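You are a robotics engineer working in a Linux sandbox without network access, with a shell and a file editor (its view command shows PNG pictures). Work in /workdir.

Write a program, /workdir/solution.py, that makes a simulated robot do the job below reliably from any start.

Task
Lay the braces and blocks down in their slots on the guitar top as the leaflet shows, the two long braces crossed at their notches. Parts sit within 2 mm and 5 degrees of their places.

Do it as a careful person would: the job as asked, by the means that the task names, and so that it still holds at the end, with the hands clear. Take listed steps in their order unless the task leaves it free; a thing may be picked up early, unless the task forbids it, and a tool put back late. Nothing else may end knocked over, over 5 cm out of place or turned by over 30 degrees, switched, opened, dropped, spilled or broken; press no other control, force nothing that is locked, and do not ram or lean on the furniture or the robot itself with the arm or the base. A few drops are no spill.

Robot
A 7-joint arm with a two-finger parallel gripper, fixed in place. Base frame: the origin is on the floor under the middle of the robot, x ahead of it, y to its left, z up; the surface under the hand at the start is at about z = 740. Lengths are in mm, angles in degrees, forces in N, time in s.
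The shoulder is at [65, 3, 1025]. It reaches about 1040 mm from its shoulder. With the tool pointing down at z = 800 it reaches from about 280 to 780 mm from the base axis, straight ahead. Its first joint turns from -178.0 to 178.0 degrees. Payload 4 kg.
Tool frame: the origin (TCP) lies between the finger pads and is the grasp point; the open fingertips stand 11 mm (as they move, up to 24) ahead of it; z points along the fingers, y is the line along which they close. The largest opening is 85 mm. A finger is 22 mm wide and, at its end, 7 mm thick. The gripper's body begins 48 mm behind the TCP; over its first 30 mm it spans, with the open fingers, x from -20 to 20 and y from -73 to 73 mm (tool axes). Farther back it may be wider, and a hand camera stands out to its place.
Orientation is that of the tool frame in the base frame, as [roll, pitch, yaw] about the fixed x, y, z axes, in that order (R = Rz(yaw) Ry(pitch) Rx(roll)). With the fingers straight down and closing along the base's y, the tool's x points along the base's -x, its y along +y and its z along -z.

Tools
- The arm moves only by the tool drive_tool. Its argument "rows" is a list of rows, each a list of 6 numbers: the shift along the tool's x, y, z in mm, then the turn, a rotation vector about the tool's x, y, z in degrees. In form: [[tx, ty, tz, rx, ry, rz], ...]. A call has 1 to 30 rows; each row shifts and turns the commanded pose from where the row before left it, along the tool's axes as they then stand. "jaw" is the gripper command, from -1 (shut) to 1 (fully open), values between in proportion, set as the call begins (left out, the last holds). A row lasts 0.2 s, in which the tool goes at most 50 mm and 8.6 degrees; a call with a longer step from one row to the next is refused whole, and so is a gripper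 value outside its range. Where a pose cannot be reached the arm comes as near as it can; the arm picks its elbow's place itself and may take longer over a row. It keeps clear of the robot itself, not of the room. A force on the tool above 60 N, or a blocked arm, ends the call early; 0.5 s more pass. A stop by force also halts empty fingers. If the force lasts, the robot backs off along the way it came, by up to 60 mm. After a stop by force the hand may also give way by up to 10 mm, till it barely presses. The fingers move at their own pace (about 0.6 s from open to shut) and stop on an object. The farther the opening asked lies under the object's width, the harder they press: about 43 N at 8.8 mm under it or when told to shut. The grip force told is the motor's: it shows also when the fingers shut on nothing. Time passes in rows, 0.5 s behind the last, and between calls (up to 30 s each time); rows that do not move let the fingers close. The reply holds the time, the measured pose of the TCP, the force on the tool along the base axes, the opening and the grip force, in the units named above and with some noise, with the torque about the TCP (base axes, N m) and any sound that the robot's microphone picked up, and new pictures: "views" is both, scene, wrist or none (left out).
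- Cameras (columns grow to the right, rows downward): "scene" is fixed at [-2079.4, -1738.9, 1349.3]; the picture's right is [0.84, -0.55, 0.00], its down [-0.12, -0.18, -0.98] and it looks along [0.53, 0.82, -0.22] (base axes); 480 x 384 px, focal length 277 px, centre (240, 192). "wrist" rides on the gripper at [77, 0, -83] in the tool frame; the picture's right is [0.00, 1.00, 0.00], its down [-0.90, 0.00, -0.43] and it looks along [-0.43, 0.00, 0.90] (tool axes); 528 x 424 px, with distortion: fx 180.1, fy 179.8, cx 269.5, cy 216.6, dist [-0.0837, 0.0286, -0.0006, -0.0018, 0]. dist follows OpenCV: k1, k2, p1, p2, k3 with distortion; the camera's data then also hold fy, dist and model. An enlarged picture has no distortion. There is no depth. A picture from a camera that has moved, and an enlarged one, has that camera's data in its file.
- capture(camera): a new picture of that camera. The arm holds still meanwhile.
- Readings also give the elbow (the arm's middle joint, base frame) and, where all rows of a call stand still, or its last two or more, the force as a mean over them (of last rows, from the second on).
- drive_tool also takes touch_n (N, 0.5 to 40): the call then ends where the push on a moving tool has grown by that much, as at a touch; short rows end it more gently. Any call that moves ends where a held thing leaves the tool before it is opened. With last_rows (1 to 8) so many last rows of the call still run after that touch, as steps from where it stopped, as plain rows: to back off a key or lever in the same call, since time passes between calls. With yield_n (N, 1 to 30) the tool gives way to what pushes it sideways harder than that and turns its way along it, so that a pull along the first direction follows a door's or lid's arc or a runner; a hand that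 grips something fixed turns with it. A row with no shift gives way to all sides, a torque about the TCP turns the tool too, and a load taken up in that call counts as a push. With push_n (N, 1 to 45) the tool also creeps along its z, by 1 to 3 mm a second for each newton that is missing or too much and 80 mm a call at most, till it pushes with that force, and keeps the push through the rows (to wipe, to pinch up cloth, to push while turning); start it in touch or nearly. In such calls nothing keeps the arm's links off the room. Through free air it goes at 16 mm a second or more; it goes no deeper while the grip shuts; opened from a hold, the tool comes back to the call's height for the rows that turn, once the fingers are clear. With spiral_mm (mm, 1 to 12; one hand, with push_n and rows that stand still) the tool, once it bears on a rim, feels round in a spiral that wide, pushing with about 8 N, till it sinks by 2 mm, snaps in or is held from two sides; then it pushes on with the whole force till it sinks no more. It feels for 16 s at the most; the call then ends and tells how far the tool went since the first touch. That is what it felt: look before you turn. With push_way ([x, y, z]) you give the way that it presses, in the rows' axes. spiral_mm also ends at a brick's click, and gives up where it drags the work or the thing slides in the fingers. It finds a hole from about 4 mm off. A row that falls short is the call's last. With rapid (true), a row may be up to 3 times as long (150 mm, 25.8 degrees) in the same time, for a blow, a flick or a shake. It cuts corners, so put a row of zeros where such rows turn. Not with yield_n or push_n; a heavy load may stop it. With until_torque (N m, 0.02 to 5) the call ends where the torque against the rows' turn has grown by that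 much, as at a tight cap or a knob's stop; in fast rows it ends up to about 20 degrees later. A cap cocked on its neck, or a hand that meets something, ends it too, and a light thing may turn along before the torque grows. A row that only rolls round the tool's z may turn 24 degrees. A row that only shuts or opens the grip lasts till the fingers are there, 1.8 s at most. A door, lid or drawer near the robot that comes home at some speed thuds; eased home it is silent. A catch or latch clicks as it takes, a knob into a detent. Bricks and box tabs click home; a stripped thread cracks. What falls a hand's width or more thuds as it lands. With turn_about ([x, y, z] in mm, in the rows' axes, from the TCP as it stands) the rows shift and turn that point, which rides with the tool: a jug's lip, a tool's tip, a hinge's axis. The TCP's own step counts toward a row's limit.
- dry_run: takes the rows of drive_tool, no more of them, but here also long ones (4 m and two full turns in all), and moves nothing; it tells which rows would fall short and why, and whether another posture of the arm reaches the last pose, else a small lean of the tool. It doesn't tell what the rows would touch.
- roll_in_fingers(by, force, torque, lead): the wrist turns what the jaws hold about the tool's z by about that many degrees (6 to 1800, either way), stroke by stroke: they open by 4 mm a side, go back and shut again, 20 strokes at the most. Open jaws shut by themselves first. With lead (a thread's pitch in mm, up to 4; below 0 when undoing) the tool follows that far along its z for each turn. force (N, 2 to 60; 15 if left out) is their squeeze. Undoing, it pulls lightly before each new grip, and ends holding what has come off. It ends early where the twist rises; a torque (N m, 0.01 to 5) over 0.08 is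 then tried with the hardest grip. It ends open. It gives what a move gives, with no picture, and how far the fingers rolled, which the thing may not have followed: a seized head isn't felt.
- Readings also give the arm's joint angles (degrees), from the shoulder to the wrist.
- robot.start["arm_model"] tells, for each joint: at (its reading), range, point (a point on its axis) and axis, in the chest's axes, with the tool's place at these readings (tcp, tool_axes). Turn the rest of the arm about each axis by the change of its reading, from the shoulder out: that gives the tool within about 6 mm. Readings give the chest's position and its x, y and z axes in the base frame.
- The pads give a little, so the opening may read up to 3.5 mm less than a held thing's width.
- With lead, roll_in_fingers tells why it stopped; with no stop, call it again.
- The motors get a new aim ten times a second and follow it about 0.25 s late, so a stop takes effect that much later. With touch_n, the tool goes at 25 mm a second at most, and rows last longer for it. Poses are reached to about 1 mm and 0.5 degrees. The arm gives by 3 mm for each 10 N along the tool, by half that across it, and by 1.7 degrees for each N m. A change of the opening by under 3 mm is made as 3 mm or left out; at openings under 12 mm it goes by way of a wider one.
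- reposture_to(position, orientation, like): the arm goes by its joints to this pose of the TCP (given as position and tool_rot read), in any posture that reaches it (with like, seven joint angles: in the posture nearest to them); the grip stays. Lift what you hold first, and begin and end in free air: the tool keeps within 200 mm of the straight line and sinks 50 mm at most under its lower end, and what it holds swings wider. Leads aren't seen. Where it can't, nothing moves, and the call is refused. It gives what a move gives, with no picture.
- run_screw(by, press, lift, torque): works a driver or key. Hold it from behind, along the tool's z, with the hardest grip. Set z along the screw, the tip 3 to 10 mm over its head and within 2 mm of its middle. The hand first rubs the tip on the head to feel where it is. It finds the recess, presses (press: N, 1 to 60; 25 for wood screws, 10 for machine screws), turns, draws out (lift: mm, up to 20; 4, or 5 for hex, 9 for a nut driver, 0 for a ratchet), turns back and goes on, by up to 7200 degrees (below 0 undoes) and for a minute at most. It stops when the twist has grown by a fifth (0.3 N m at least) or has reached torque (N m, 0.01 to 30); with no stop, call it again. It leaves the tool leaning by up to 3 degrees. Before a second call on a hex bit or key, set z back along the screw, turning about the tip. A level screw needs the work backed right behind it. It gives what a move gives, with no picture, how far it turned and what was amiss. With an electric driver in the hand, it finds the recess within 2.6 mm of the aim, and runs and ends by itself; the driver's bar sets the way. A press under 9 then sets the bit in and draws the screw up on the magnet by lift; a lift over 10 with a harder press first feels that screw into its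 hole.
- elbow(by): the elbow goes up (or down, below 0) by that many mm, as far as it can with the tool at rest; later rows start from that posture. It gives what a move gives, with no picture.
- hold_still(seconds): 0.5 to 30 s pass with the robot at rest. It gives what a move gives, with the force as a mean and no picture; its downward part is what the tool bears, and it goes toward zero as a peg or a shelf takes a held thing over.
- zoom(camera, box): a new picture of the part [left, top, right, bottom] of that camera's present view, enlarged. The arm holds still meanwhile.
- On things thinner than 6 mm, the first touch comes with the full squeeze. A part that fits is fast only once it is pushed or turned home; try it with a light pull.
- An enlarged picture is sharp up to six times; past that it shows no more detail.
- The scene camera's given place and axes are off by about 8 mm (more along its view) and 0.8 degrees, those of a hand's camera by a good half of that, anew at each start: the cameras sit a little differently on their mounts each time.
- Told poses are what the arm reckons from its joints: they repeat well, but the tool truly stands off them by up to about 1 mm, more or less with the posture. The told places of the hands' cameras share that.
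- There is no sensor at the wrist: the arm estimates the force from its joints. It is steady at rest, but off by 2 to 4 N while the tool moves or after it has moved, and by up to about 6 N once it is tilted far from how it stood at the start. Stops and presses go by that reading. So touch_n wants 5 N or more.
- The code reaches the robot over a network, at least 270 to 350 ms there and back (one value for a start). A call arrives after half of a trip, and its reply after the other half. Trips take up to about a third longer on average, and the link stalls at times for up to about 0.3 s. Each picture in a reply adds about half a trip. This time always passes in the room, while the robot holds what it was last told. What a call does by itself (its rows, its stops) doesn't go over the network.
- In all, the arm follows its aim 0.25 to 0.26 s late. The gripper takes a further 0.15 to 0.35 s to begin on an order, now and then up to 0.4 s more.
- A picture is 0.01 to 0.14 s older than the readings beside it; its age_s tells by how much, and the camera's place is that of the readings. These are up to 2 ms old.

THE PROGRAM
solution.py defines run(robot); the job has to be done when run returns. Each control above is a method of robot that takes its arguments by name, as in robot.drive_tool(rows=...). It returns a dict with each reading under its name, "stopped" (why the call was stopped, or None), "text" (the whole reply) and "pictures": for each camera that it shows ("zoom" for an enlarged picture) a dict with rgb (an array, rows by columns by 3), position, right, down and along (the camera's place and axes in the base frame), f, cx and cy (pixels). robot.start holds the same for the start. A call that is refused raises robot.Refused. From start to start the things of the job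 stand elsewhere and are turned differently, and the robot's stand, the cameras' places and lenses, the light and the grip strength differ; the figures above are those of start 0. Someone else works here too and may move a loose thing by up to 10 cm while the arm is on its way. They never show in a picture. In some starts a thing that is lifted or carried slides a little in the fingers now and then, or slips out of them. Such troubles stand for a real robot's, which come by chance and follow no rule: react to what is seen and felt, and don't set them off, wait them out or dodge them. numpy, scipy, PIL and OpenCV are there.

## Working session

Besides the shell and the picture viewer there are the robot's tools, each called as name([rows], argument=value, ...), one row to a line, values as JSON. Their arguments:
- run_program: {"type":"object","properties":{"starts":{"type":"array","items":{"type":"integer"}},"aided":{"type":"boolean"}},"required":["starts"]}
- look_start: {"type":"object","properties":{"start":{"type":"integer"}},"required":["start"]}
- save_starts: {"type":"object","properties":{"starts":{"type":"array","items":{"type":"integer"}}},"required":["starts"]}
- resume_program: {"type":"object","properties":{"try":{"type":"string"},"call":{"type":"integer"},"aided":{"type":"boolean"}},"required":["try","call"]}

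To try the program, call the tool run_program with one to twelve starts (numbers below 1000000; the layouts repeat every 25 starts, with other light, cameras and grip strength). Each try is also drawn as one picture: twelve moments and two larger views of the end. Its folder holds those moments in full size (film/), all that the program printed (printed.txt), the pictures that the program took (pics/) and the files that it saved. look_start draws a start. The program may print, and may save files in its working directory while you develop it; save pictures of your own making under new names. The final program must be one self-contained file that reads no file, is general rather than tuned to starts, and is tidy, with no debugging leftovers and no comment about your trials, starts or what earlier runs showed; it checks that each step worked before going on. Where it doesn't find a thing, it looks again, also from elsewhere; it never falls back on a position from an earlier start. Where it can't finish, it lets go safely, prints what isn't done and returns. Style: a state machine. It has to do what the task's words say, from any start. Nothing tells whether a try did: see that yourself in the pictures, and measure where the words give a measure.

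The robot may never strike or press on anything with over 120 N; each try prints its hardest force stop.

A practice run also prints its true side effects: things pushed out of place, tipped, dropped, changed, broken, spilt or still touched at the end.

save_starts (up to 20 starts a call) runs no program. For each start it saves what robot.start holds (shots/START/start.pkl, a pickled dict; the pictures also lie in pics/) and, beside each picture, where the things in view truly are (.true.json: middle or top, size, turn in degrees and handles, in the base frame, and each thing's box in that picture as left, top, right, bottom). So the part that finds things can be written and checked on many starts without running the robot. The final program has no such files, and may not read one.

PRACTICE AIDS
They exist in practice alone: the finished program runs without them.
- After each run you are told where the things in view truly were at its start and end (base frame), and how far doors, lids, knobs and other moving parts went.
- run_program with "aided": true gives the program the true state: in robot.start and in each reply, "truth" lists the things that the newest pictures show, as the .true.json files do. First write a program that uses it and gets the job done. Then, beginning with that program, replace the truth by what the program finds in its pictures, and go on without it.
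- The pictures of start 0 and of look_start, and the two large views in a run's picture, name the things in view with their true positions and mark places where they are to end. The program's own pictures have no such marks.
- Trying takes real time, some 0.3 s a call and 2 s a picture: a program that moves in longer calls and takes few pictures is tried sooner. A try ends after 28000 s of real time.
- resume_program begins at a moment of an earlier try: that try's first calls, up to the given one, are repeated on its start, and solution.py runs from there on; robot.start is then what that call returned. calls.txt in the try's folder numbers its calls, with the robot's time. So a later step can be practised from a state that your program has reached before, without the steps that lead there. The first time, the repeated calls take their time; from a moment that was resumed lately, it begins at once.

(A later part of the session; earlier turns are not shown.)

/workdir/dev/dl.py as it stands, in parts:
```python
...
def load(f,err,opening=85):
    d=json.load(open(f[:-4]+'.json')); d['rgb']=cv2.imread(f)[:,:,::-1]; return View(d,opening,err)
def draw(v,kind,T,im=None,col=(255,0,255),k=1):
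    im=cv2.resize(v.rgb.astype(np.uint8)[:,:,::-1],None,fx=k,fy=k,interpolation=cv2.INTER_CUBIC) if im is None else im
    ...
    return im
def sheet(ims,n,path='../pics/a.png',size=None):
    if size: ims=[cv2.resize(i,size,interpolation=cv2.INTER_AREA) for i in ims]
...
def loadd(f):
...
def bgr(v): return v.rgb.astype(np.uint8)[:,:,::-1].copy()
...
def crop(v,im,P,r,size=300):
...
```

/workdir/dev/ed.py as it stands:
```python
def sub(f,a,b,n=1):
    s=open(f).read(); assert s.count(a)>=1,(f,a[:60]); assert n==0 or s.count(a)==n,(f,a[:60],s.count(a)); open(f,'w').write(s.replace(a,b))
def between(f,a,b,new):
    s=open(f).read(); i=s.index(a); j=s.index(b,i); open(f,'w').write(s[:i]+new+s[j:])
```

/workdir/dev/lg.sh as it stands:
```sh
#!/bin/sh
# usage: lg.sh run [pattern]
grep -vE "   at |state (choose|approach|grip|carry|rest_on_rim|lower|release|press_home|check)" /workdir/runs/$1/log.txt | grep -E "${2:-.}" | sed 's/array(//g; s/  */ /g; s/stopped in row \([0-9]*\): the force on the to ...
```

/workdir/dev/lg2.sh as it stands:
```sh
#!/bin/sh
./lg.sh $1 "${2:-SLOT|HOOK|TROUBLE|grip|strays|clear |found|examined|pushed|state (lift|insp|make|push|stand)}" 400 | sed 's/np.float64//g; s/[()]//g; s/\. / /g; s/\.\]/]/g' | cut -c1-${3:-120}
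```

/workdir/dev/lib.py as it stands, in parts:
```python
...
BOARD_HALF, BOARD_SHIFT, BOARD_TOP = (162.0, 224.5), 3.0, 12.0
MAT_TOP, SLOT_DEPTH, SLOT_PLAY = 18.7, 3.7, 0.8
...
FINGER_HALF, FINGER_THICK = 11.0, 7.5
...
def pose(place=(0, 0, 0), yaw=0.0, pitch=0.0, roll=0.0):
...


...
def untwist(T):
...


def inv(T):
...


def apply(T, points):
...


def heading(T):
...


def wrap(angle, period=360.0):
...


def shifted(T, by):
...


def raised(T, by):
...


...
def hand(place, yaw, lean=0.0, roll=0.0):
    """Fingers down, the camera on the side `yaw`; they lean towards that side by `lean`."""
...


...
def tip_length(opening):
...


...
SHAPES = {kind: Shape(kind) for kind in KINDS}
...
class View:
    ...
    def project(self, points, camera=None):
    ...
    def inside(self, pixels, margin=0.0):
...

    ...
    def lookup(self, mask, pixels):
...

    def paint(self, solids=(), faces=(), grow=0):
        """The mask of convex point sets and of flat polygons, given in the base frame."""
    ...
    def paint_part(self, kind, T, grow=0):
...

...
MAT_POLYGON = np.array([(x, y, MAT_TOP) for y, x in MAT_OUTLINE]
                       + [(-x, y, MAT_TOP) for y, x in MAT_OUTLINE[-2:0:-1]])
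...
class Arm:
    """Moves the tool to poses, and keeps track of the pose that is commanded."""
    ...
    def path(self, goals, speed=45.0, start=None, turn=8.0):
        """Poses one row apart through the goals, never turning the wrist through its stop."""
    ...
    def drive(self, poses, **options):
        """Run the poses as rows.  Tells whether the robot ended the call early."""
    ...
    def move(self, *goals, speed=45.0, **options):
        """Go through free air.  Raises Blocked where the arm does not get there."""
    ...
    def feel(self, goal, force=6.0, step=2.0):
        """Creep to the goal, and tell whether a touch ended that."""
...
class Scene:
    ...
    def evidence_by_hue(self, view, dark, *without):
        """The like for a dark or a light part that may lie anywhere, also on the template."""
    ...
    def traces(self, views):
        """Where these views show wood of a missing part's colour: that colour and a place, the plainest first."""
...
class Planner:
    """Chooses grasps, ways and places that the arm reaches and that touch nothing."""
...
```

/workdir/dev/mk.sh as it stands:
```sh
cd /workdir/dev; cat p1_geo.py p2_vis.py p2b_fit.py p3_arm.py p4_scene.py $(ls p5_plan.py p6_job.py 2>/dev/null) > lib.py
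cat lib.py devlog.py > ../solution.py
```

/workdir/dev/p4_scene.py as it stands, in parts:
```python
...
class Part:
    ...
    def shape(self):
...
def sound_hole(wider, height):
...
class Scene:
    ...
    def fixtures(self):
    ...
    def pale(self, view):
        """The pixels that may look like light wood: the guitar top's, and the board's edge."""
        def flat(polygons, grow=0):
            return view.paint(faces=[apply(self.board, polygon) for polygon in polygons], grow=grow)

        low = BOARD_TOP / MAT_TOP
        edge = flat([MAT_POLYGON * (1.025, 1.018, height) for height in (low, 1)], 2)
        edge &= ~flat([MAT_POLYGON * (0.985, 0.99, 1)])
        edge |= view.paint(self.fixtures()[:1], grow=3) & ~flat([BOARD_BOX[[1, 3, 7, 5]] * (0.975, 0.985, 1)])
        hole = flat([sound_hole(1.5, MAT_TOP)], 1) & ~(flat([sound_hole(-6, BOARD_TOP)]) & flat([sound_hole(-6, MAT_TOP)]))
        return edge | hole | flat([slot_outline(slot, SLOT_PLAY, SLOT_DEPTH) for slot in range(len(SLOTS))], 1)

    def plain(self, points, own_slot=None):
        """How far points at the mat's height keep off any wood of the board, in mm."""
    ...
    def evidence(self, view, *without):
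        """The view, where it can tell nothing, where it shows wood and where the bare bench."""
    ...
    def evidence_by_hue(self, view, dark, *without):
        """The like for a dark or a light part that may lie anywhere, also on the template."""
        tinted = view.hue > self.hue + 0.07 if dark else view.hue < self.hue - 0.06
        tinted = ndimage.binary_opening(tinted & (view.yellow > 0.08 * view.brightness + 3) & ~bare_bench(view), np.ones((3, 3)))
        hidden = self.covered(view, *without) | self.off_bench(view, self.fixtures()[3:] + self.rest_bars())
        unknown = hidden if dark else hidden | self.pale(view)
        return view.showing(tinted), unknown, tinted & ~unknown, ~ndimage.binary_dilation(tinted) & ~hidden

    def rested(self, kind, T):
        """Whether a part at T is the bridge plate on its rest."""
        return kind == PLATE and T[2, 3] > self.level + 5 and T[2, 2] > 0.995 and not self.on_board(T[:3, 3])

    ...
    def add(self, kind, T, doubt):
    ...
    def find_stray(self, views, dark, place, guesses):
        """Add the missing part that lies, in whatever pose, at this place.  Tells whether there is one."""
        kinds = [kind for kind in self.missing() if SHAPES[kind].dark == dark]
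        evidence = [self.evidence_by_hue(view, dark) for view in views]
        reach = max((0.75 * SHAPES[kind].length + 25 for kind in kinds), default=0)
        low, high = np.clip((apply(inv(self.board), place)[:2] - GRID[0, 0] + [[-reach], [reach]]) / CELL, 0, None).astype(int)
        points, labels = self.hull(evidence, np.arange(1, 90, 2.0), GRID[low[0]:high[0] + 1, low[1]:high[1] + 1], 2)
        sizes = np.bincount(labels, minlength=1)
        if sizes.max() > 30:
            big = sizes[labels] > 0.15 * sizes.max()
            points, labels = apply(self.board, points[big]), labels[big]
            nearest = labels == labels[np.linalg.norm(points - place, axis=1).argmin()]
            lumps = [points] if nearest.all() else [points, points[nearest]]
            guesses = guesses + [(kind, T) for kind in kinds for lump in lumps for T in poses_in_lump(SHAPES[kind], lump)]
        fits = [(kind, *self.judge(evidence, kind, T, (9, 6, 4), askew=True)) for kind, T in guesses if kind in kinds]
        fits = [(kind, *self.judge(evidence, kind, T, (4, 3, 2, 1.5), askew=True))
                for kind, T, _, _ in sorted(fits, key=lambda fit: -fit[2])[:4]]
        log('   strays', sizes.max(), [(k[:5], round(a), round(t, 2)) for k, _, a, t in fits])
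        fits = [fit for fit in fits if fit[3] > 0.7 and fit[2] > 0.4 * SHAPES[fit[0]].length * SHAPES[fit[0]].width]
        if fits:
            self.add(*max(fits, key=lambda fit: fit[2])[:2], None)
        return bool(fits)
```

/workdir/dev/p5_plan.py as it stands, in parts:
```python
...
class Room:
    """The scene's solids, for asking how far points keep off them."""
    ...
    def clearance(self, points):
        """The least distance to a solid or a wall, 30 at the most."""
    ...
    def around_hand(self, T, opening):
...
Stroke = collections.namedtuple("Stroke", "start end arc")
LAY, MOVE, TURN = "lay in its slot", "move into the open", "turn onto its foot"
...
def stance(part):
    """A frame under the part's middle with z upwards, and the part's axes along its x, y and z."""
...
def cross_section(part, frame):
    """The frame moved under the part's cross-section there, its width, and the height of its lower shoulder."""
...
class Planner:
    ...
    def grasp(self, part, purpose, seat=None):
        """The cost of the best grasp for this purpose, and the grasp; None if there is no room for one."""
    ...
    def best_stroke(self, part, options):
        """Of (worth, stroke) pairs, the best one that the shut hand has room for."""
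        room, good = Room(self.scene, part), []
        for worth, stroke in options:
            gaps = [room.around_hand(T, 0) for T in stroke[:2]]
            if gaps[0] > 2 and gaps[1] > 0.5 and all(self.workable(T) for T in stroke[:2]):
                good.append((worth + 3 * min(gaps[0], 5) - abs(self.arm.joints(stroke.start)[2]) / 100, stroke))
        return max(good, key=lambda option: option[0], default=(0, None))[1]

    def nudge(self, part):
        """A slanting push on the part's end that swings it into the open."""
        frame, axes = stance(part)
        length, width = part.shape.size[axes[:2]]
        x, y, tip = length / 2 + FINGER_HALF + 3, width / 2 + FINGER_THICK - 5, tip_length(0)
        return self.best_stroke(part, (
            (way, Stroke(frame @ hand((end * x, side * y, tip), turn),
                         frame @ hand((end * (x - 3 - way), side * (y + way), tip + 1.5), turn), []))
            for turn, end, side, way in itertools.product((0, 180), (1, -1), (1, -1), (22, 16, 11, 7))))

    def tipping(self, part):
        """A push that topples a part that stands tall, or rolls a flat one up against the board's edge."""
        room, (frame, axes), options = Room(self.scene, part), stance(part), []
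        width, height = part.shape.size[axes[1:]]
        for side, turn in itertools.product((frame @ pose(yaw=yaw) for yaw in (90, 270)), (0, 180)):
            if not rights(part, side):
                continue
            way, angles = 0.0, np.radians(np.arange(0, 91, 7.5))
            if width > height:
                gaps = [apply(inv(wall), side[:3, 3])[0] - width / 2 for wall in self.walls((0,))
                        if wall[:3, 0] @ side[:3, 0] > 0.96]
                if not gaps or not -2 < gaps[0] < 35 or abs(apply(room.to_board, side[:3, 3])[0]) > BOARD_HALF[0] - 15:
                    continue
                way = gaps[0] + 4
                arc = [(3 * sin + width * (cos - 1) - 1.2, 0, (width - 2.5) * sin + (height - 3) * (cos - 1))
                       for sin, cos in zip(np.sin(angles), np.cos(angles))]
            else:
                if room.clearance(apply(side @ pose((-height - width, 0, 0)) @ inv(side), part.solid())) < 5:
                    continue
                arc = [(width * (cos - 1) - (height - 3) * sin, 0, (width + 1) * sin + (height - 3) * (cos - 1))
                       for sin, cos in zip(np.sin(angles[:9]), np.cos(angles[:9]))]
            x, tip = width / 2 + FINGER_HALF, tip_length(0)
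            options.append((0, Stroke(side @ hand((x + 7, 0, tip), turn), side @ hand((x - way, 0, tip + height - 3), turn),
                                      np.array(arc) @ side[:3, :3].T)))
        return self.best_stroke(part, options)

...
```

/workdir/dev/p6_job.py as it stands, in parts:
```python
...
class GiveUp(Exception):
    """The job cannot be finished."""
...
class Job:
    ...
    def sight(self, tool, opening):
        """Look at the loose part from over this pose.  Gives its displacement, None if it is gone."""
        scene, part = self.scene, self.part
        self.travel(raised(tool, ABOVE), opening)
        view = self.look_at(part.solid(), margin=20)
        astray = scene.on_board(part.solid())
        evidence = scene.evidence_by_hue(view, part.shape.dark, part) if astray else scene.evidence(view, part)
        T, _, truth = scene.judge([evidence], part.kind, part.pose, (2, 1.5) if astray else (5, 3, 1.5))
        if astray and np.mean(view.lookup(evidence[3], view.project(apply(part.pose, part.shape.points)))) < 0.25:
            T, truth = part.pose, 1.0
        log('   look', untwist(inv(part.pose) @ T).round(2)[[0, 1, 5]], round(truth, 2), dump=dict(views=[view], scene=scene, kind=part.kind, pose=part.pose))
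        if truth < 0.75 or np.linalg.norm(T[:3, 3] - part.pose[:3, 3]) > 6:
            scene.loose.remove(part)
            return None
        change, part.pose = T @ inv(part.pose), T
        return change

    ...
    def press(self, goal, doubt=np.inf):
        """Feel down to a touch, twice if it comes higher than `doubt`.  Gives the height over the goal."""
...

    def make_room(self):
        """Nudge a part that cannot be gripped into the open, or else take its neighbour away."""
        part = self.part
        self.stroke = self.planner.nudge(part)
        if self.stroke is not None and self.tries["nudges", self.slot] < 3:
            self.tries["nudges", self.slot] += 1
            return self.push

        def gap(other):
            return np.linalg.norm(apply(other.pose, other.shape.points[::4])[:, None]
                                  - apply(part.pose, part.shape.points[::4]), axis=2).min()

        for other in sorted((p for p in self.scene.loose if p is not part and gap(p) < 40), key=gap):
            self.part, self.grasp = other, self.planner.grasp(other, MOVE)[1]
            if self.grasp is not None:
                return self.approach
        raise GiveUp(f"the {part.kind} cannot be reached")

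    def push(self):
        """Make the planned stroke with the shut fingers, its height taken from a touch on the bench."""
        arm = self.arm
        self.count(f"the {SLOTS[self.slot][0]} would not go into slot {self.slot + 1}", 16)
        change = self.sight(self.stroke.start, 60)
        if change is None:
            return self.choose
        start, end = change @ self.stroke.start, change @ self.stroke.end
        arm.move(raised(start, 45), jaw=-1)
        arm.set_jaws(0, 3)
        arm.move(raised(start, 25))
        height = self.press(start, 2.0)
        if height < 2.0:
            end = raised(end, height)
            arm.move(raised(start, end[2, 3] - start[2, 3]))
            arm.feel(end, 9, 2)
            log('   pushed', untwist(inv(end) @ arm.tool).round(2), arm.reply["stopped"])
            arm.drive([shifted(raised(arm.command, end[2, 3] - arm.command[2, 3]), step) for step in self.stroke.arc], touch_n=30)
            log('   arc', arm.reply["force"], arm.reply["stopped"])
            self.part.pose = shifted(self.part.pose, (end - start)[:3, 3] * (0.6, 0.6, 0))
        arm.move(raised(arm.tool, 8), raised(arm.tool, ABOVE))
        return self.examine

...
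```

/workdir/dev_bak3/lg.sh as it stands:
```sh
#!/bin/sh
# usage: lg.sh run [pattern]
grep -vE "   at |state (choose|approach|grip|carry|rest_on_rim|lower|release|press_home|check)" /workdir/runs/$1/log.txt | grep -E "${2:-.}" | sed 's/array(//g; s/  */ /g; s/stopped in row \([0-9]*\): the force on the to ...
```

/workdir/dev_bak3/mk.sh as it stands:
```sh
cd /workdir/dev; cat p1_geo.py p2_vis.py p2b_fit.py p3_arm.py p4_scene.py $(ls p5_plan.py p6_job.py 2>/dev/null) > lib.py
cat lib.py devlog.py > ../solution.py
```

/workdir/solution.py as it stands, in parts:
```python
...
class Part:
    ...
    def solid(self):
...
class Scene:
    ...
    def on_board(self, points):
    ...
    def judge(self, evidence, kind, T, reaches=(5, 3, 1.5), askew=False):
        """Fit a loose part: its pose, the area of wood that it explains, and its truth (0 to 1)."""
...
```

View /workdir/pics/a.png

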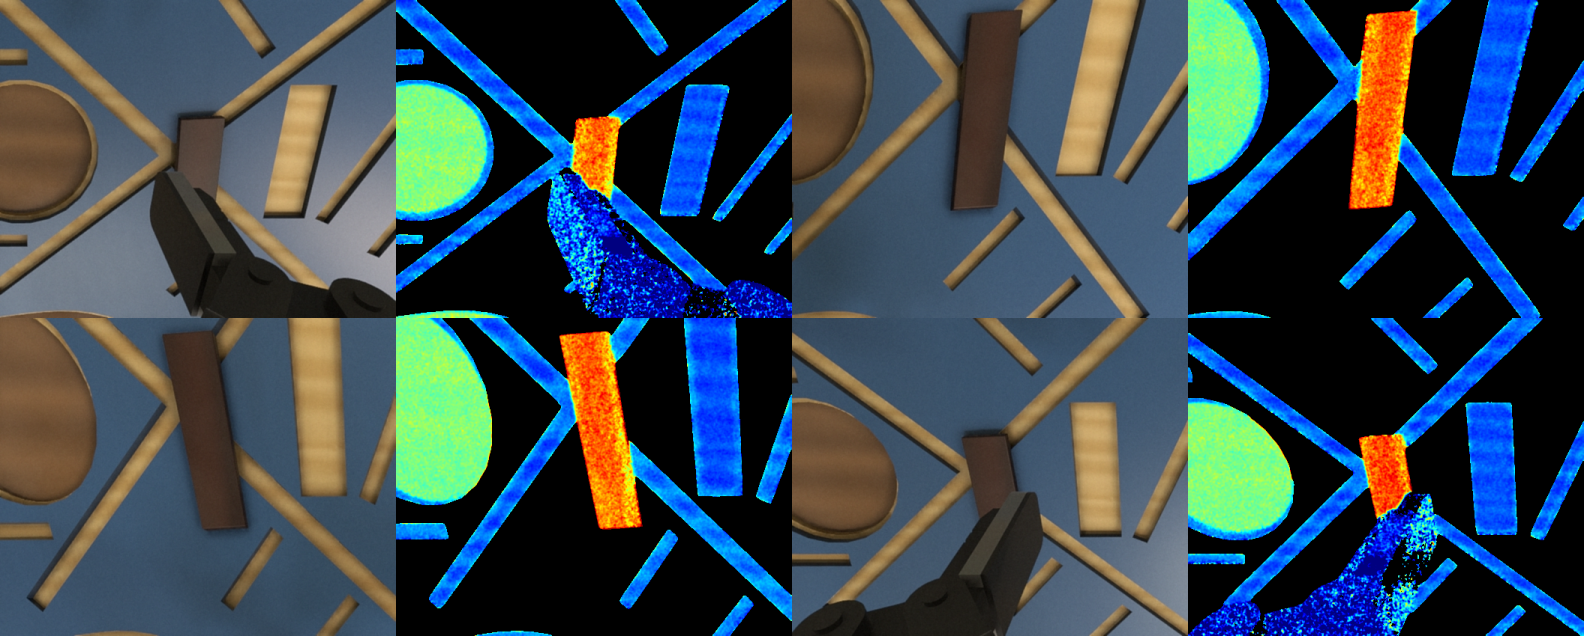

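```bash
cd /workdir/dev && ./lg.sh 028_start13 . 200 | grep -v reg | tail -45; ls ../runs/028_start13/film
```

```text
 97.0 inhand [ 0.27 0.34 -0.03] 0.97 16.0 #3 truth [-0.3 0.2 -0.8] -0 tilt 0
 105.5 HOOK 0 travel 
 105.5 TROUBLE hook 
 105.5 state recover 
 105.5 opening 0.0 [318. 460. 867.] 
 110.5 state survey 
 137.8 found 16 ['flat s 1.00'] #4
 137.8 state examine 
 146.8 examined [('flat strip', [-0., -0., 1.]), [-0., 1., -0.]))] #5
 146.8 state select 
 146.8 state make_room 
 159.9 look [-0.85 0.34 0.04] 1.0 #6
 167.1 down [-0.24 -0.09 0.03 -0.3 -0.2 -0.18] None 
 169.2 grip 9.0 24.1 [-0.1, 1.2, -0.4] 
 169.2 state set_down 
 177.1 touch [ 0.35 -0.37 -0.29 -0.1 -0.2 -0.11] [0.5, 1.7, -0.2] 
 181.9 state select 
 181.9 state make_room 
 181.9 state push 
 192.1 look [ 0.41 -0.44 0.02] 1.0 #7
 201.7 touch [ 0.17 0.28 -0.17 -0.1 -0.1 0.19] [0.3, 1.2, 0.2] 
 207.4 pushed [-0.11 0.08 0.1 -0.1 -0. 0.19] None 
 207.4 arc [-0.6, 1.1, -0.7] None 
 209.5 state examine 
 214.7 examined [('flat strip', [-0., 0., 1.]), [17., -2., -0.]))] #8
 214.7 state select 
 214.7 state make_room 
 214.7 state push 
 226.3 look [ 0.33 0.53 -0.03] 1.0 #9
 235.7 touch [ 0.15 0.09 -0.15 0.3 -0.2 0.3 ] [0.7, 0.6, 0.4] 
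 241.5 pushed [-0.24 0.83 0.1 0.2 0.3 0.19] None 
 241.5 arc [0.3, 0.8, -0.4] None 
 243.5 state examine 
 248.6 examined [('flat strip', [-0., 0., 1.]), [17., -2., 0.]))] #10
 248.6 state select 
 248.6 state make_room 
 248.6 state push 
 260.7 look [ 0.12 0.22 -0.05] 1.0 #11
 270.3 touch [-0.02 -0.44 -0.14 0.1 -0.2 -0.04] [0.6, 1.3, 1.0] 
 276.0 pushed [ 1.38 0.86 0.4 0.1 -0.1 -0.04] None 
 276.0 arc [0.9, 1.6, -0.6] None 
 278.0 state examine 
 283.2 examined [('flat strip', [-0., 0., 1.]), [18., -0., -0.]))] #12
 283.2 state select 
 283.2 state make_room 
00_0s.png
01_26s.png
02_40s.png
03_59s.png
04_93s.png
05_108s.png
06_132s.png
07_160s.png
08_192s.png
09_226s.png
10_261s.png
11_298s.png
```

```bash
cd /workdir/dev && cat > t45.py <<'E'
from dl import *
import sys
ims=[]
for n in (5,8,10,12):
    D=loadd(f'../runs/028_start13/d{n:03d}.pkl'); S=D['scene']
    for p in S.loose:
        if p.kind=='flat strip':
            print(untwist(inv(S.board)@p.pose).round(1))
            st=Planner.nudge
            ims+= [draw(v,p.kind,p.pose) for v in D['views']]
sheet(ims,4,size=(396,318))
E
python t45.py
```

```text
[ 1.000e-01  2.406e+02 -0.000e+00 -0.000e+00  0.000e+00 -8.000e-01]
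[-3.800e+00  2.401e+02 -0.000e+00  0.000e+00  0.000e+00 -2.000e-01]
[ -7.6 240.4  -0.    0.    0.    0.5]
[-10.2 240.6  -0.    0.    0.    1.2]
```

View /workdir/pics/a.png

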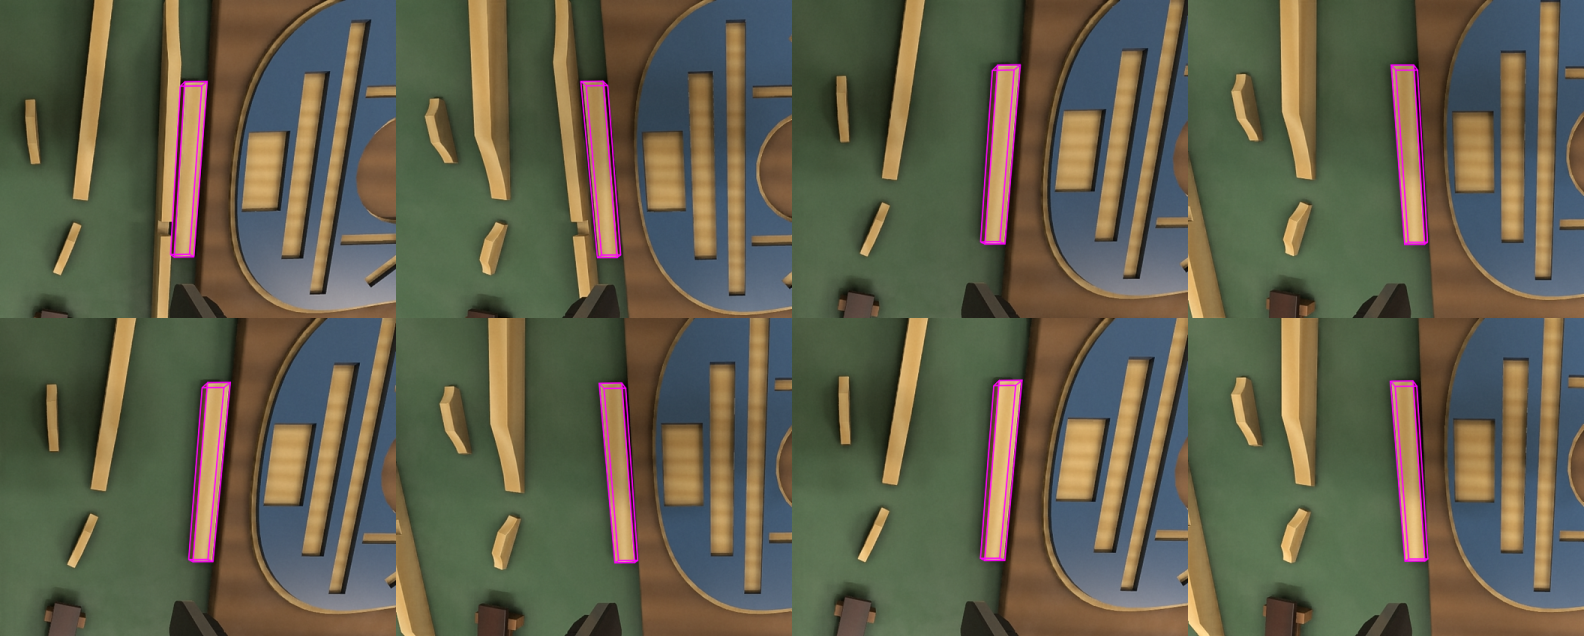

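```bash
cd /workdir/dev && grep -n "21[0-9]\.[0-9]" ../runs/028_start13/calls.txt | head; python - <<'E'
from dl import *
D=loadd('../runs/028_start13/d008.pkl'); S=D['scene']
P=[p for p in S.loose if p.kind=='flat strip'][0].pose
open('../solution.py','w').write(open('lib.py').read()+f'''
log=lambda *a,**k:None
def run(robot):
    arm=Arm(robot); B=np.array({S.board.tolist()}); P=np.array({P.tolist()})
    def tell(name):
        arm.move(raised(arm.tool,8),hand(apply(P,(-60,0,130)),heading(P)))
        r=robot.capture(camera='wrist')
        t=[t for t in r['truth'] if t['name']=='flat strip'][0]
        c=apply(inv(B),t['centre']); print(name,c.round(1),wrap(t['yaw']-heading(B),180),t.get('tilt'))
        return B@pose((c[0],c[1],0),wrap(t['yaw']-heading(B),180))
    tip=tip_length(0)
    arm.move(hand(apply(P,(-60,0,150)),heading(P)),jaw=-1); P=tell('start')
    T=P@hand((-79-4,2,tip),0); arm.move(raised(T,60),raised(T,10)); arm.feel(raised(T,-5),9); h=arm.tool[2,3]-T[2,3]+1.5
    arm.move(raised(T,h)); arm.feel(P@hand((-79+22,2+9,tip+h),0),9); P=tell('push 20deg')
    for depth in (1.5,4):
        T=P@hand((40,1,8+tip),0); arm.move(raised(T,60),raised(T,10)); arm.feel(raised(T,-5),9); h=arm.tool[2,3]-T[2,3]
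        print('touch',h)
        arm.drive(arm.path([raised(T,h-depth),P@hand((40,13,8+tip+h-depth),0)],2)); print(arm.reply['force'])
        P=tell(f'drag {{depth}}')
''')
E
```

```text
90:90 211.7 s drive_tool
91:91 212.1 s zoom
92:92 214.7 s drive_tool
93:93 215.1 s zoom
```

resume_program(try="028_start13", call=93, aided=true)

```text
start 13: the program ran to its end; ended at 255 s after 19 calls; force stops 0; side effects: none; picture: runs/029_start13/film.png
truly, at the start (base frame, mm): long lower brace middle [203.0, 544.0, 748.0], turned 44.0 degrees; long upper brace middle [625.0, 236.0, 748.0], turned 49.0 degrees; thick brace middle [239.0, 653.0, 749.0], turned 37.0 degrees; tone bar middle [538.0, 66.0, 747.0], turned 49.0 degrees; tone bar middle [816.0, 353.0, 747.0], turned -93.0 degrees; short brace middle [654.0, 89.0, 745.0], turned 55.0 degrees; short brace middle [607.0, 149.0, 745.0], turned 49.0 degrees; short brace middle [174.0, 657.0, 745.0], turned 47.0 degrees; short brace middle [708.0, 249.0, 745.0], turned 15.0 degrees; short brace middle [356.0, 754.0, 745.0], turned 66.0 degrees; neck block middle [735.0, 14.0, 760.0], turned 36.0 degrees; tail block middle [762.0, 104.0, 760.0], turned 88.0 degrees; square cleat middle [490.0, 105.0, 743.0], turned -139.0 degrees; bracing leaflet middle [640.0, 628.0, 873.0], turned -53.0 degrees
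truly, at the end (base frame, mm): long lower brace middle [87.0, 655.0, 748.0], turned 45.0 degrees; long upper brace middle [625.0, 236.0, 748.0], turned 49.0 degrees; thick brace middle [239.0, 653.0, 749.0], turned 37.0 degrees; short brace middle [125.0, 576.0, 745.0], turned 21.0 degrees; short brace middle [174.0, 657.0, 745.0], turned 47.0 degrees; flat strip middle [231.0, 573.0, 744.0], turned 43.0 degrees; neck block middle [735.0, 14.0, 760.0], turned 36.0 degrees; bridge plate middle [50.0, 528.0, 752.0], turned 33.0 degrees; plate rest middle [50.0, 528.0, 745.0], turned 33.0 degrees
start [ -3.6 240.4   4.6] 0.012118034088217655 0
push 20deg [ 15.5 241.1   4.6] -1.9878819659117823 0
touch 0.010835489473834059
[0.6, 0.4, -0.3]
drag 1.5 [ 14.8 248.9   4.6] -1.9878819659117823 0
touch -0.08916451052618868
[2.9, -0.5, 5.6]
drag 4 [ 15.5 259.5   4.6] -1.9878819659117823 0
```

```bash
cd /workdir/dev && cp -r /workdir/dev /workdir/dev_bak4 && cat > e6.py <<'E'
from ed import *
between('p5_plan.py','    def nudge(self, part):','    def tipping(','''    def drag(self, part):
        """A pull on the part's top that brings it to where the fingers fit round it."""
        room, (frame, axes), options = Room(self.scene, part), stance(part), []
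        frame, width, _ = cross_section(part, pose(part.middle, heading(frame)))
        points = apply(raised(part.pose, 1.5), part.shape.points)
        local, length = apply(inv(frame) @ part.pose, part.shape.points), part.shape.size[axes[0]]
        starts = []
        for x, y, turn in itertools.product((0, 0.3 * length, -0.3 * length), range(-9, 10, 3), range(0, 360, 90)):
            if abs(y) < width / 2 + 4:
                top = local[np.abs(local[:, 0] - x) < FINGER_HALF, 2].max()
                starts.append((abs(x) / 8 + abs(y), frame @ hand((x, y, top + tip_length(0)), turn)))
        for angle, way in itertools.product(range(0, 360, 45), (14, 22, 32, 48, 70)):
            step = (frame @ pose(yaw=angle))[:3, 0] * way
            free = min(room.clearance(points + step * share) for share in (0.25, 0.5, 0.75, 1))
            gap = room.around_hand(shifted(frame @ hand((0, 0, tip_length(width) + 1.5), 0), step), min(width + 10, 85))
            if free > min(room.clearance(points), 1) - 0.5 and gap > 1:
                options.append((3 * min(gap, 8) - way / 8, step))
        options.sort(key=lambda option: -option[0])
        return self.best_stroke(part, ((worth - cost, Stroke(start, raised(shifted(start, step), -3), []))
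                                       for worth, step in options[:3] for cost, start in starts))

''')
sub('p5_plan.py','if gaps[0] > 2 and gaps[1] > 0.5 and','if gaps[0] > 1.2 and gaps[1] > 0.5 and')
between('p6_job.py','    def make_room(self):','    def push(self):','''    def make_room(self):
        """Drag a part that cannot be gripped into the open, or else get a neighbour out of the way."""
        part = self.part

        def gap(other):
            return np.linalg.norm(apply(other.pose, other.shape.points[::4])[:, None]
                                  - apply(part.pose, part.shape.points[::4]), axis=2).min()

        for self.part in sorted((other for other in self.scene.loose if gap(other) < 40), key=gap):
            self.grasp = None if self.part is part else self.planner.grasp(self.part, MOVE)[1]
            if self.grasp is not None:
                return self.approach
            self.stroke = self.planner.drag(self.part)
            if self.stroke is not None and self.tries["drags", self.slot, self.part.kind] < 4:
                self.tries["drags", self.slot, self.part.kind] += 1
                return self.push
        raise GiveUp(f"the {part.kind} cannot be reached")

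''')
sub('p6_job.py','its height taken from a touch on the bench."""','its height taken from a touch at its start."""')
sub('p6_job.py','''        height = self.press(start, 2.0)
        if height < 2.0:''','''        height = self.press(start, 2.5)
        if height < 2.5:''')
sub('p6_job.py','arm.feel(end, 9, 2)','arm.feel(end, 12, 2)')
sub('p4_scene.py','''        tinted = view.hue > self.hue + 0.07 if dark else view.hue < self.hue - 0.06
''','''        brown = view.paint(self.fixtures()[:1], grow=3) & ~view.paint(faces=[apply(self.board, MAT_POLYGON)])
        brown |= view.paint([apply(self.board, sound_hole(1.5, MAT_TOP))], grow=1)
        tinted = view.hue > self.hue + 0.07 * brown if dark else view.hue < self.hue - 0.06
''')
sub('p4_scene.py','''    def rested(self, kind, T):''','''    def settled(self, kind, T):
        """T, raised as far as the part would else be sunk into the mat."""
        points = apply(T, SHAPES[kind].points)
        within = (np.abs(apply(inv(self.board), points)[:, :2]) < BOARD_HALF).all(1)
        lowest = points[within & (self.plain(points) > 2), 2].min(initial=np.inf)
        return raised(T, np.clip(self.level + MAT_TOP - lowest, 0, 3))

    def rested(self, kind, T):''')
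sub('p4_scene.py','''            self.add(*max(fits, key=lambda fit: fit[2])[:2], None)''','''            kind, T, _, _ = max(fits, key=lambda fit: fit[2])
            self.add(kind, self.settled(kind, T), None)''')
E
python e6.py && sh mk.sh && python t43.py 028_start16 80 && cat t42.py && ./lg.sh 028_start15 "round|strays|traces|HOOK|clear " 220 | sed 's/np.float64//g'
```

```text
[('bridge plate', [365.0, 325.0, 760.0], 48.0, 0)]
   strays 7815 [('bridg', 10236, np.float64(0.8)), ('bridg', 10236, np.float64(0.8)), ('bridg', 10069, np.float64(0.81)), ('bridg', 6225, np.float64(0.77))]
bridge plate [364.8 324.7 759.5] [ -15.6   -9.8   21.4   -6.4   -0.6 -176.8]
import sys,lib,time
from dl import *
lib.log=lambda *a,**k: print(*a)
for a in sys.argv[1:]:
    r,n=a.split(':'); D=loadd(f'../runs/{r}/d{int(n):03d}.pkl'); S=D['scene']; V=D['views']
    if S.hue is None: lf=S.leaflet; S.map_bench(V); S.leaflet=lf
    t=time.time(); tr=S.traces(V); print(a,round(float(S.hue),2),S.missing(),[(d,p.round().tolist()) for d,p in tr],round(time.time()-t,1))
    if tr:
        t=time.time(); n=len(S.loose); S.find_stray(V,*tr[0],[]); print([(p.kind,p.middle.round(1),round(heading(p.pose)),p.pose[2,:3].round(2)) for p in S.loose[n:]],round(time.time()-t,1))
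 108.6 HOOK 0 low 
 163.9 traces [(False, [501., 418., 752.])), (False, [264., 539., 767.])), (False, [243., 525., 767.])), (False, [218., 493., 755.]))] 
 181.7 round [501. 418. 752.] #6
 181.7 strays 876 [('flat ', -5633, (0.07)), ('flat ', -6264, (0.05)), ('flat ', -5648, (0.07)), ('flat ', -5435, (0.06))] 
 195.9 round [264. 539. 767.] #7
 195.9 strays 495 [('flat ', 1677, (0.93)), ('flat ', -2750, (0.07)), ('flat ', -2673, (0.07)), ('flat ', -3529, (0.1))] 
 237.1 round [218. 493. 759.] #8
 237.1 strays 1142 [('flat ', 1593, (0.88)), ('flat ', 1593, (0.88)), ('flat ', 378, (0.52)), ('flat ', 541, (0.57))] 
 278.0 round [218. 493. 759.] #9
 278.0 strays 1154 [('flat ', 1867, (0.93)), ('flat ', 1867, (0.93)), ('flat ', 687, (0.61)), ('flat ', 678, (0.61))] 
 278.0 clear flat strip [ 4. 162. 17. -2. -2. -0.] [28. 16. 0. 0.] 
 394.2 HOOK 1 low 
 449.3 traces [(True, [407., 221., 761.])), (True, [405., 220., 755.]))] 
 466.4 round [407. 221. 761.] #21
 466.4 strays 1206 [('squar', 3103, (0.97)), ('squar', 3103, (0.97)), ('squar', 3103, (0.97)), ('squar', 2970, (0.97))] 
 466.4 clear square cleat [ -59. -163. 19. 1. -14. -44.] [30. 18. 0. 0.] 
 578.5 HOOK 2 travel 
 634.3 traces [(True, [172., 471., 763.])), (True, [377., 335., 755.]))] 
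 652.3 round [172. 471. 763.] #33
 652.3 strays 8476 [('bridg', 9498, (0.82)), ('bridg', 9238, (0.82)), ('bridg', 8539, (0.78)), ('bridg', 4628, (0.54))] 
 652.3 clear bridge plate [ -55. 181. 20. -1. -10. -178.] [34. 22. 0. 0.] 
 766.8 HOOK 3 travel 
 820.4 traces [(False, [321., 395., 761.])), (False, [502., 419., 752.])), (False, [322., 369., 761.])), (False, [223., 415., 755.]))] 
 838.0 round [321. 395. 761.] #45
 838.0 strays 464 [('short', 2479, (0.98)), ('short', 2479, (0.98)), ('short', 2455, (0.97)), ('short', 2125, (0.96))] 
 838.0 clear short brace [ -4. 14. 19. -8. 14. -129.] [21. 9. 0. 0.] 
```

View /workdir/pics/a.png

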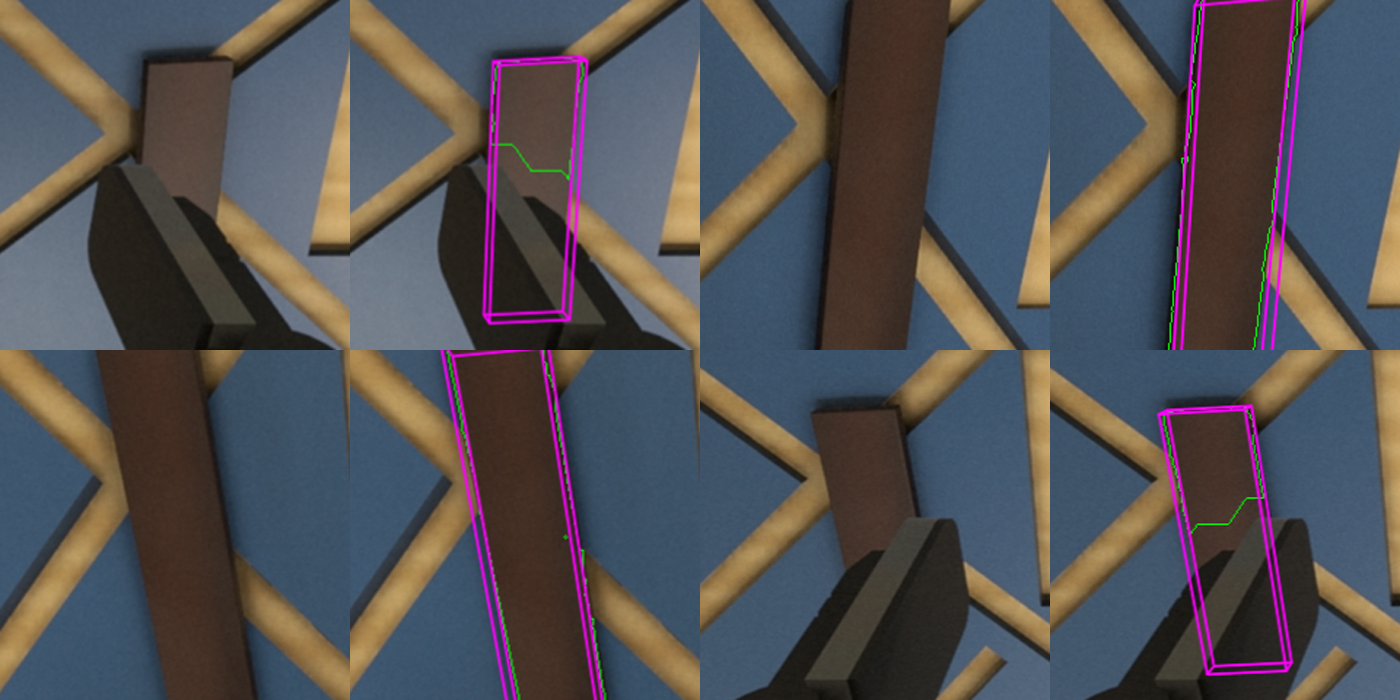

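```bash
cd /workdir/dev && ./lg.sh 028_start15 "seen|found" | head -12; cat > t46.py <<'E'
from dl import *
import sys
r=sys.argv[1]; V=[]
for n in sys.argv[2:]:
    D=loadd(f'../runs/{r}/d{int(n):03d}.pkl'); V+=D['views']
S=D['scene']; tr=S.traces(V); print([(d,apply(inv(S.board),p).round()) for d,p in tr])
P=max([p for d,p in tr],key=lambda p:apply(inv(S.board),p)[0]); ims=[]
for v in V:
    if v.inside(v.project(P)):
        e=S.evidence_by_hue(v,False); im=bgr(v); im[e[2]]=(255,0,255); cv2.circle(im,tuple(v.project(P).astype(int)),3,(0,0,255))
        ims+=[crop(v,bgr(v),P,60,240),crop(v,im,P,60,240)]
sheet(ims,6)
E
python t46.py 028_start15 43 44
```

```text
 63.6 found 16 [] #1
 139.2 found 15 [] #4
 163.9 seen #5
 331.8 seen #12
 369.1 seen #16
 426.0 found 14 [] #19
 449.3 seen #20
 519.9 seen #24
 557.0 seen #28
 610.3 found 13 [] #31
 634.3 seen #32
 706.6 seen #36
[(False, array([ 3., 19., 21.])), (False, array([147., -91.,  12.])), (False, array([-15.,   1.,  21.])), (False, array([145., 211.,  11.]))]
```

View /workdir/pics/a.png

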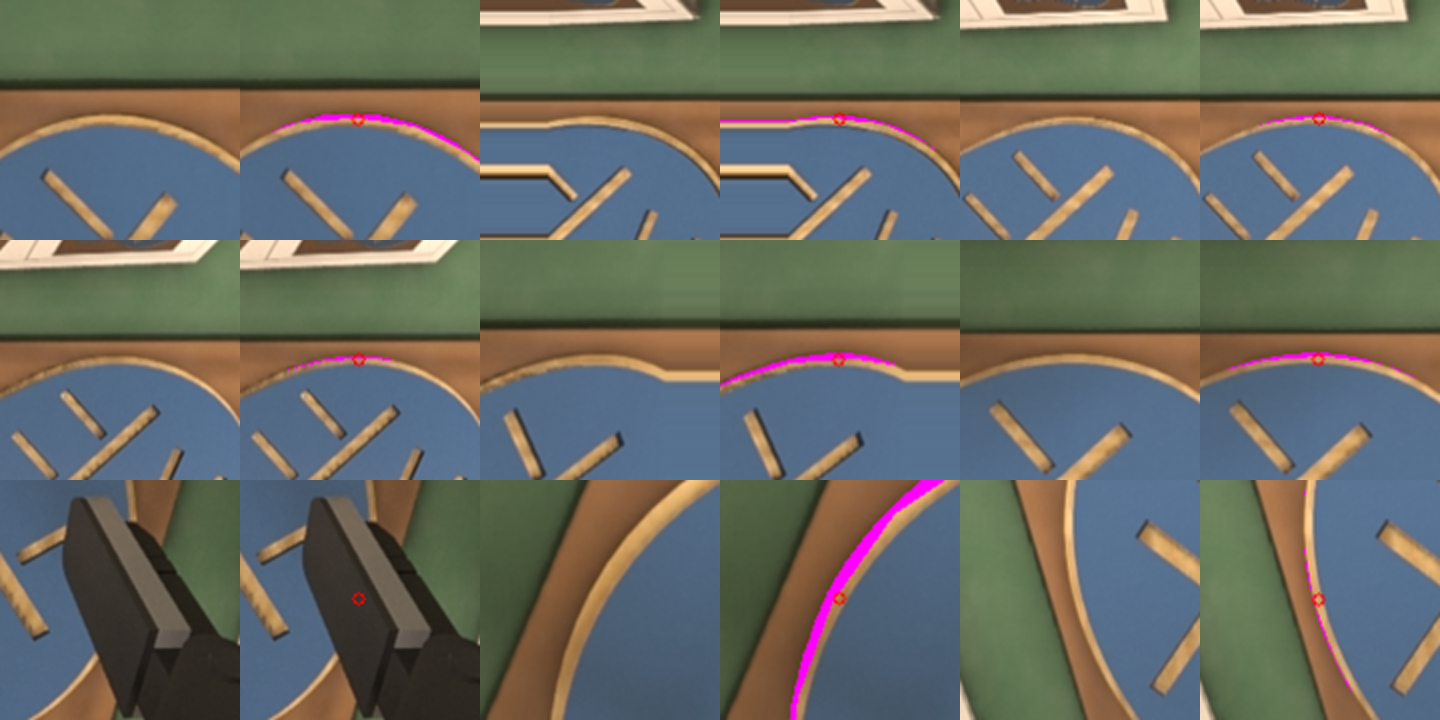

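```bash
cd /workdir/dev && python - <<'E'
from ed import *
sub('p4_scene.py','MAT_POLYGON * (1.025, 1.018, height)','MAT_POLYGON * (1.075, 1.04, height)')
sub('p6_job.py','''        if astray and np.mean(view.lookup(evidence[3], view.project(apply(part.pose, part.shape.points)))) < 0.25:
            T, truth = part.pose, 1.0
''','''        if astray:
            mask = view.paint_part(part.kind, part.pose)
            T, truth = part.pose, float((mask & evidence[3]).sum() < 0.35 * mask.sum())
''')
E
sed -n '/def sight/,/return change/p' p6_job.py; sh mk.sh; python t46.py 028_start15 43 44;  python t46.py 028_start15 4 5; ./lg.sh 028_start16 "seen|found|traces" | head -12
```

```text
    def sight(self, tool, opening):
        """Look at the loose part from over this pose.  Gives its displacement, None if it is gone."""
        scene, part = self.scene, self.part
        self.travel(raised(tool, ABOVE), opening)
        view = self.look_at(part.solid(), margin=20)
        astray = scene.on_board(part.solid())
        evidence = scene.evidence_by_hue(view, part.shape.dark, part) if astray else scene.evidence(view, part)
        T, _, truth = scene.judge([evidence], part.kind, part.pose, (2, 1.5) if astray else (5, 3, 1.5))
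        if astray:
            mask = view.paint_part(part.kind, part.pose)
            T, truth = part.pose, float((mask & evidence[3]).sum() < 0.35 * mask.sum())
        log('   look', untwist(inv(part.pose) @ T).round(2)[[0, 1, 5]], round(truth, 2), dump=dict(views=[view], scene=scene, kind=part.kind, pose=part.pose))
        if truth < 0.75 or np.linalg.norm(T[:3, 3] - part.pose[:3, 3]) > 6:
            scene.loose.remove(part)
            return None
        change, part.pose = T @ inv(part.pose), T
        return change
[(False, array([ 3., 19., 21.])), (False, array([-15.,   1.,  21.])), (False, array([145., 211.,  11.]))]
[(False, array([ 65., 162.,  28.])), (False, array([ 40., 167.,  27.])), (False, array([ 46., 161.,  33.])), (False, array([145., 211.,   9.]))]
 64.4 found 16 [] #1
 135.2 found 15 [] #4
 159.7 seen #5
 159.7 traces [(False, [281., 427., 757.])), (False, [237., 386., 757.])), (False, [328., 469., 761.])), (False, [254., 457., 751.
 232.3 seen #9
 274.1 seen #13
 329.6 found 14 [] #16
 353.1 seen #17
 353.1 traces [(True, [518., 226., 762.])), (True, [440., 184., 751.]))] 
 431.8 seen #21
 502.8 seen #27
 557.1 found 13 [] #30
```

```bash
cd /workdir/dev && python - <<'E'
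from ed import *
between('p6_job.py','        astray = scene.on_board(part.solid())\n',"        log('   look'",'''        if scene.on_board(part.solid()):
            bare, mask = scene.evidence_by_hue(view, part.shape.dark, part)[3], view.paint_part(part.kind, part.pose)
            T, truth = part.pose, float((mask & bare).sum() < 0.35 * mask.sum())
        else:
            T, _, truth = scene.judge([scene.evidence(view, part)], part.kind, part.pose)
''')
E
sh mk.sh; cat > t47.py <<'E'
from dl import *
import time
class A(Arm):
    def __init__(s):
        s.shoulder=np.array([65,3,1025.]); s.tool=hand((400,0,1000),0); s.opening=85
D=loadd('../runs/028_start13/d008.pkl'); S=D['scene']; a=A(); a.shoulder=np.array(pickle.load(open('../shots/13/start.pkl','rb'))['chest position'],float)+(65,0,0); P=Planner(a,S)
for p in S.loose:
    t=time.time(); st=P.drag(p); print(p.kind, st and (untwist(inv(p.pose)@st.start).round(1),((st.end-st.start)[:3,3]@S.board[:3,:3]).round(1)), round(time.time()-t,1))
E
python t47.py | head -4; python t47.py | grep strip
(cat hook_drop.py; echo "STOP_AT=99"; echo "DROP_SLOTS=lambda rng:set(rng.choice(range(5,12),1).tolist())|set(rng.choice(range(12,16),2,replace=False).tolist())") >> ../solution.py
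```

```text
thick brace (array([   0. ,    0. ,   41.3,   -0. , -180. ,    0. ]), array([-13.9,   2. ,  -3. ])) 0.6
short brace (array([ -0. ,   0. ,  35.3, 180. ,   0. ,   0. ]), array([14. ,  0.5, -3. ])) 0.5
long lower brace (array([  0. ,   0. ,  40.3,   0. , 180. ,  -0. ]), array([-14.,  -0.,  -3.])) 0.4
long lower brace (array([  -0. ,   -0. ,   40.3, -180. ,    0. ,   -0. ]), array([14.,  1., -3.])) 0.4
flat strip (array([ -0. ,   3. ,  32.3, 127.3, 127.3,   0. ]), array([ 0.1, 32. , -3. ])) 0.6
```

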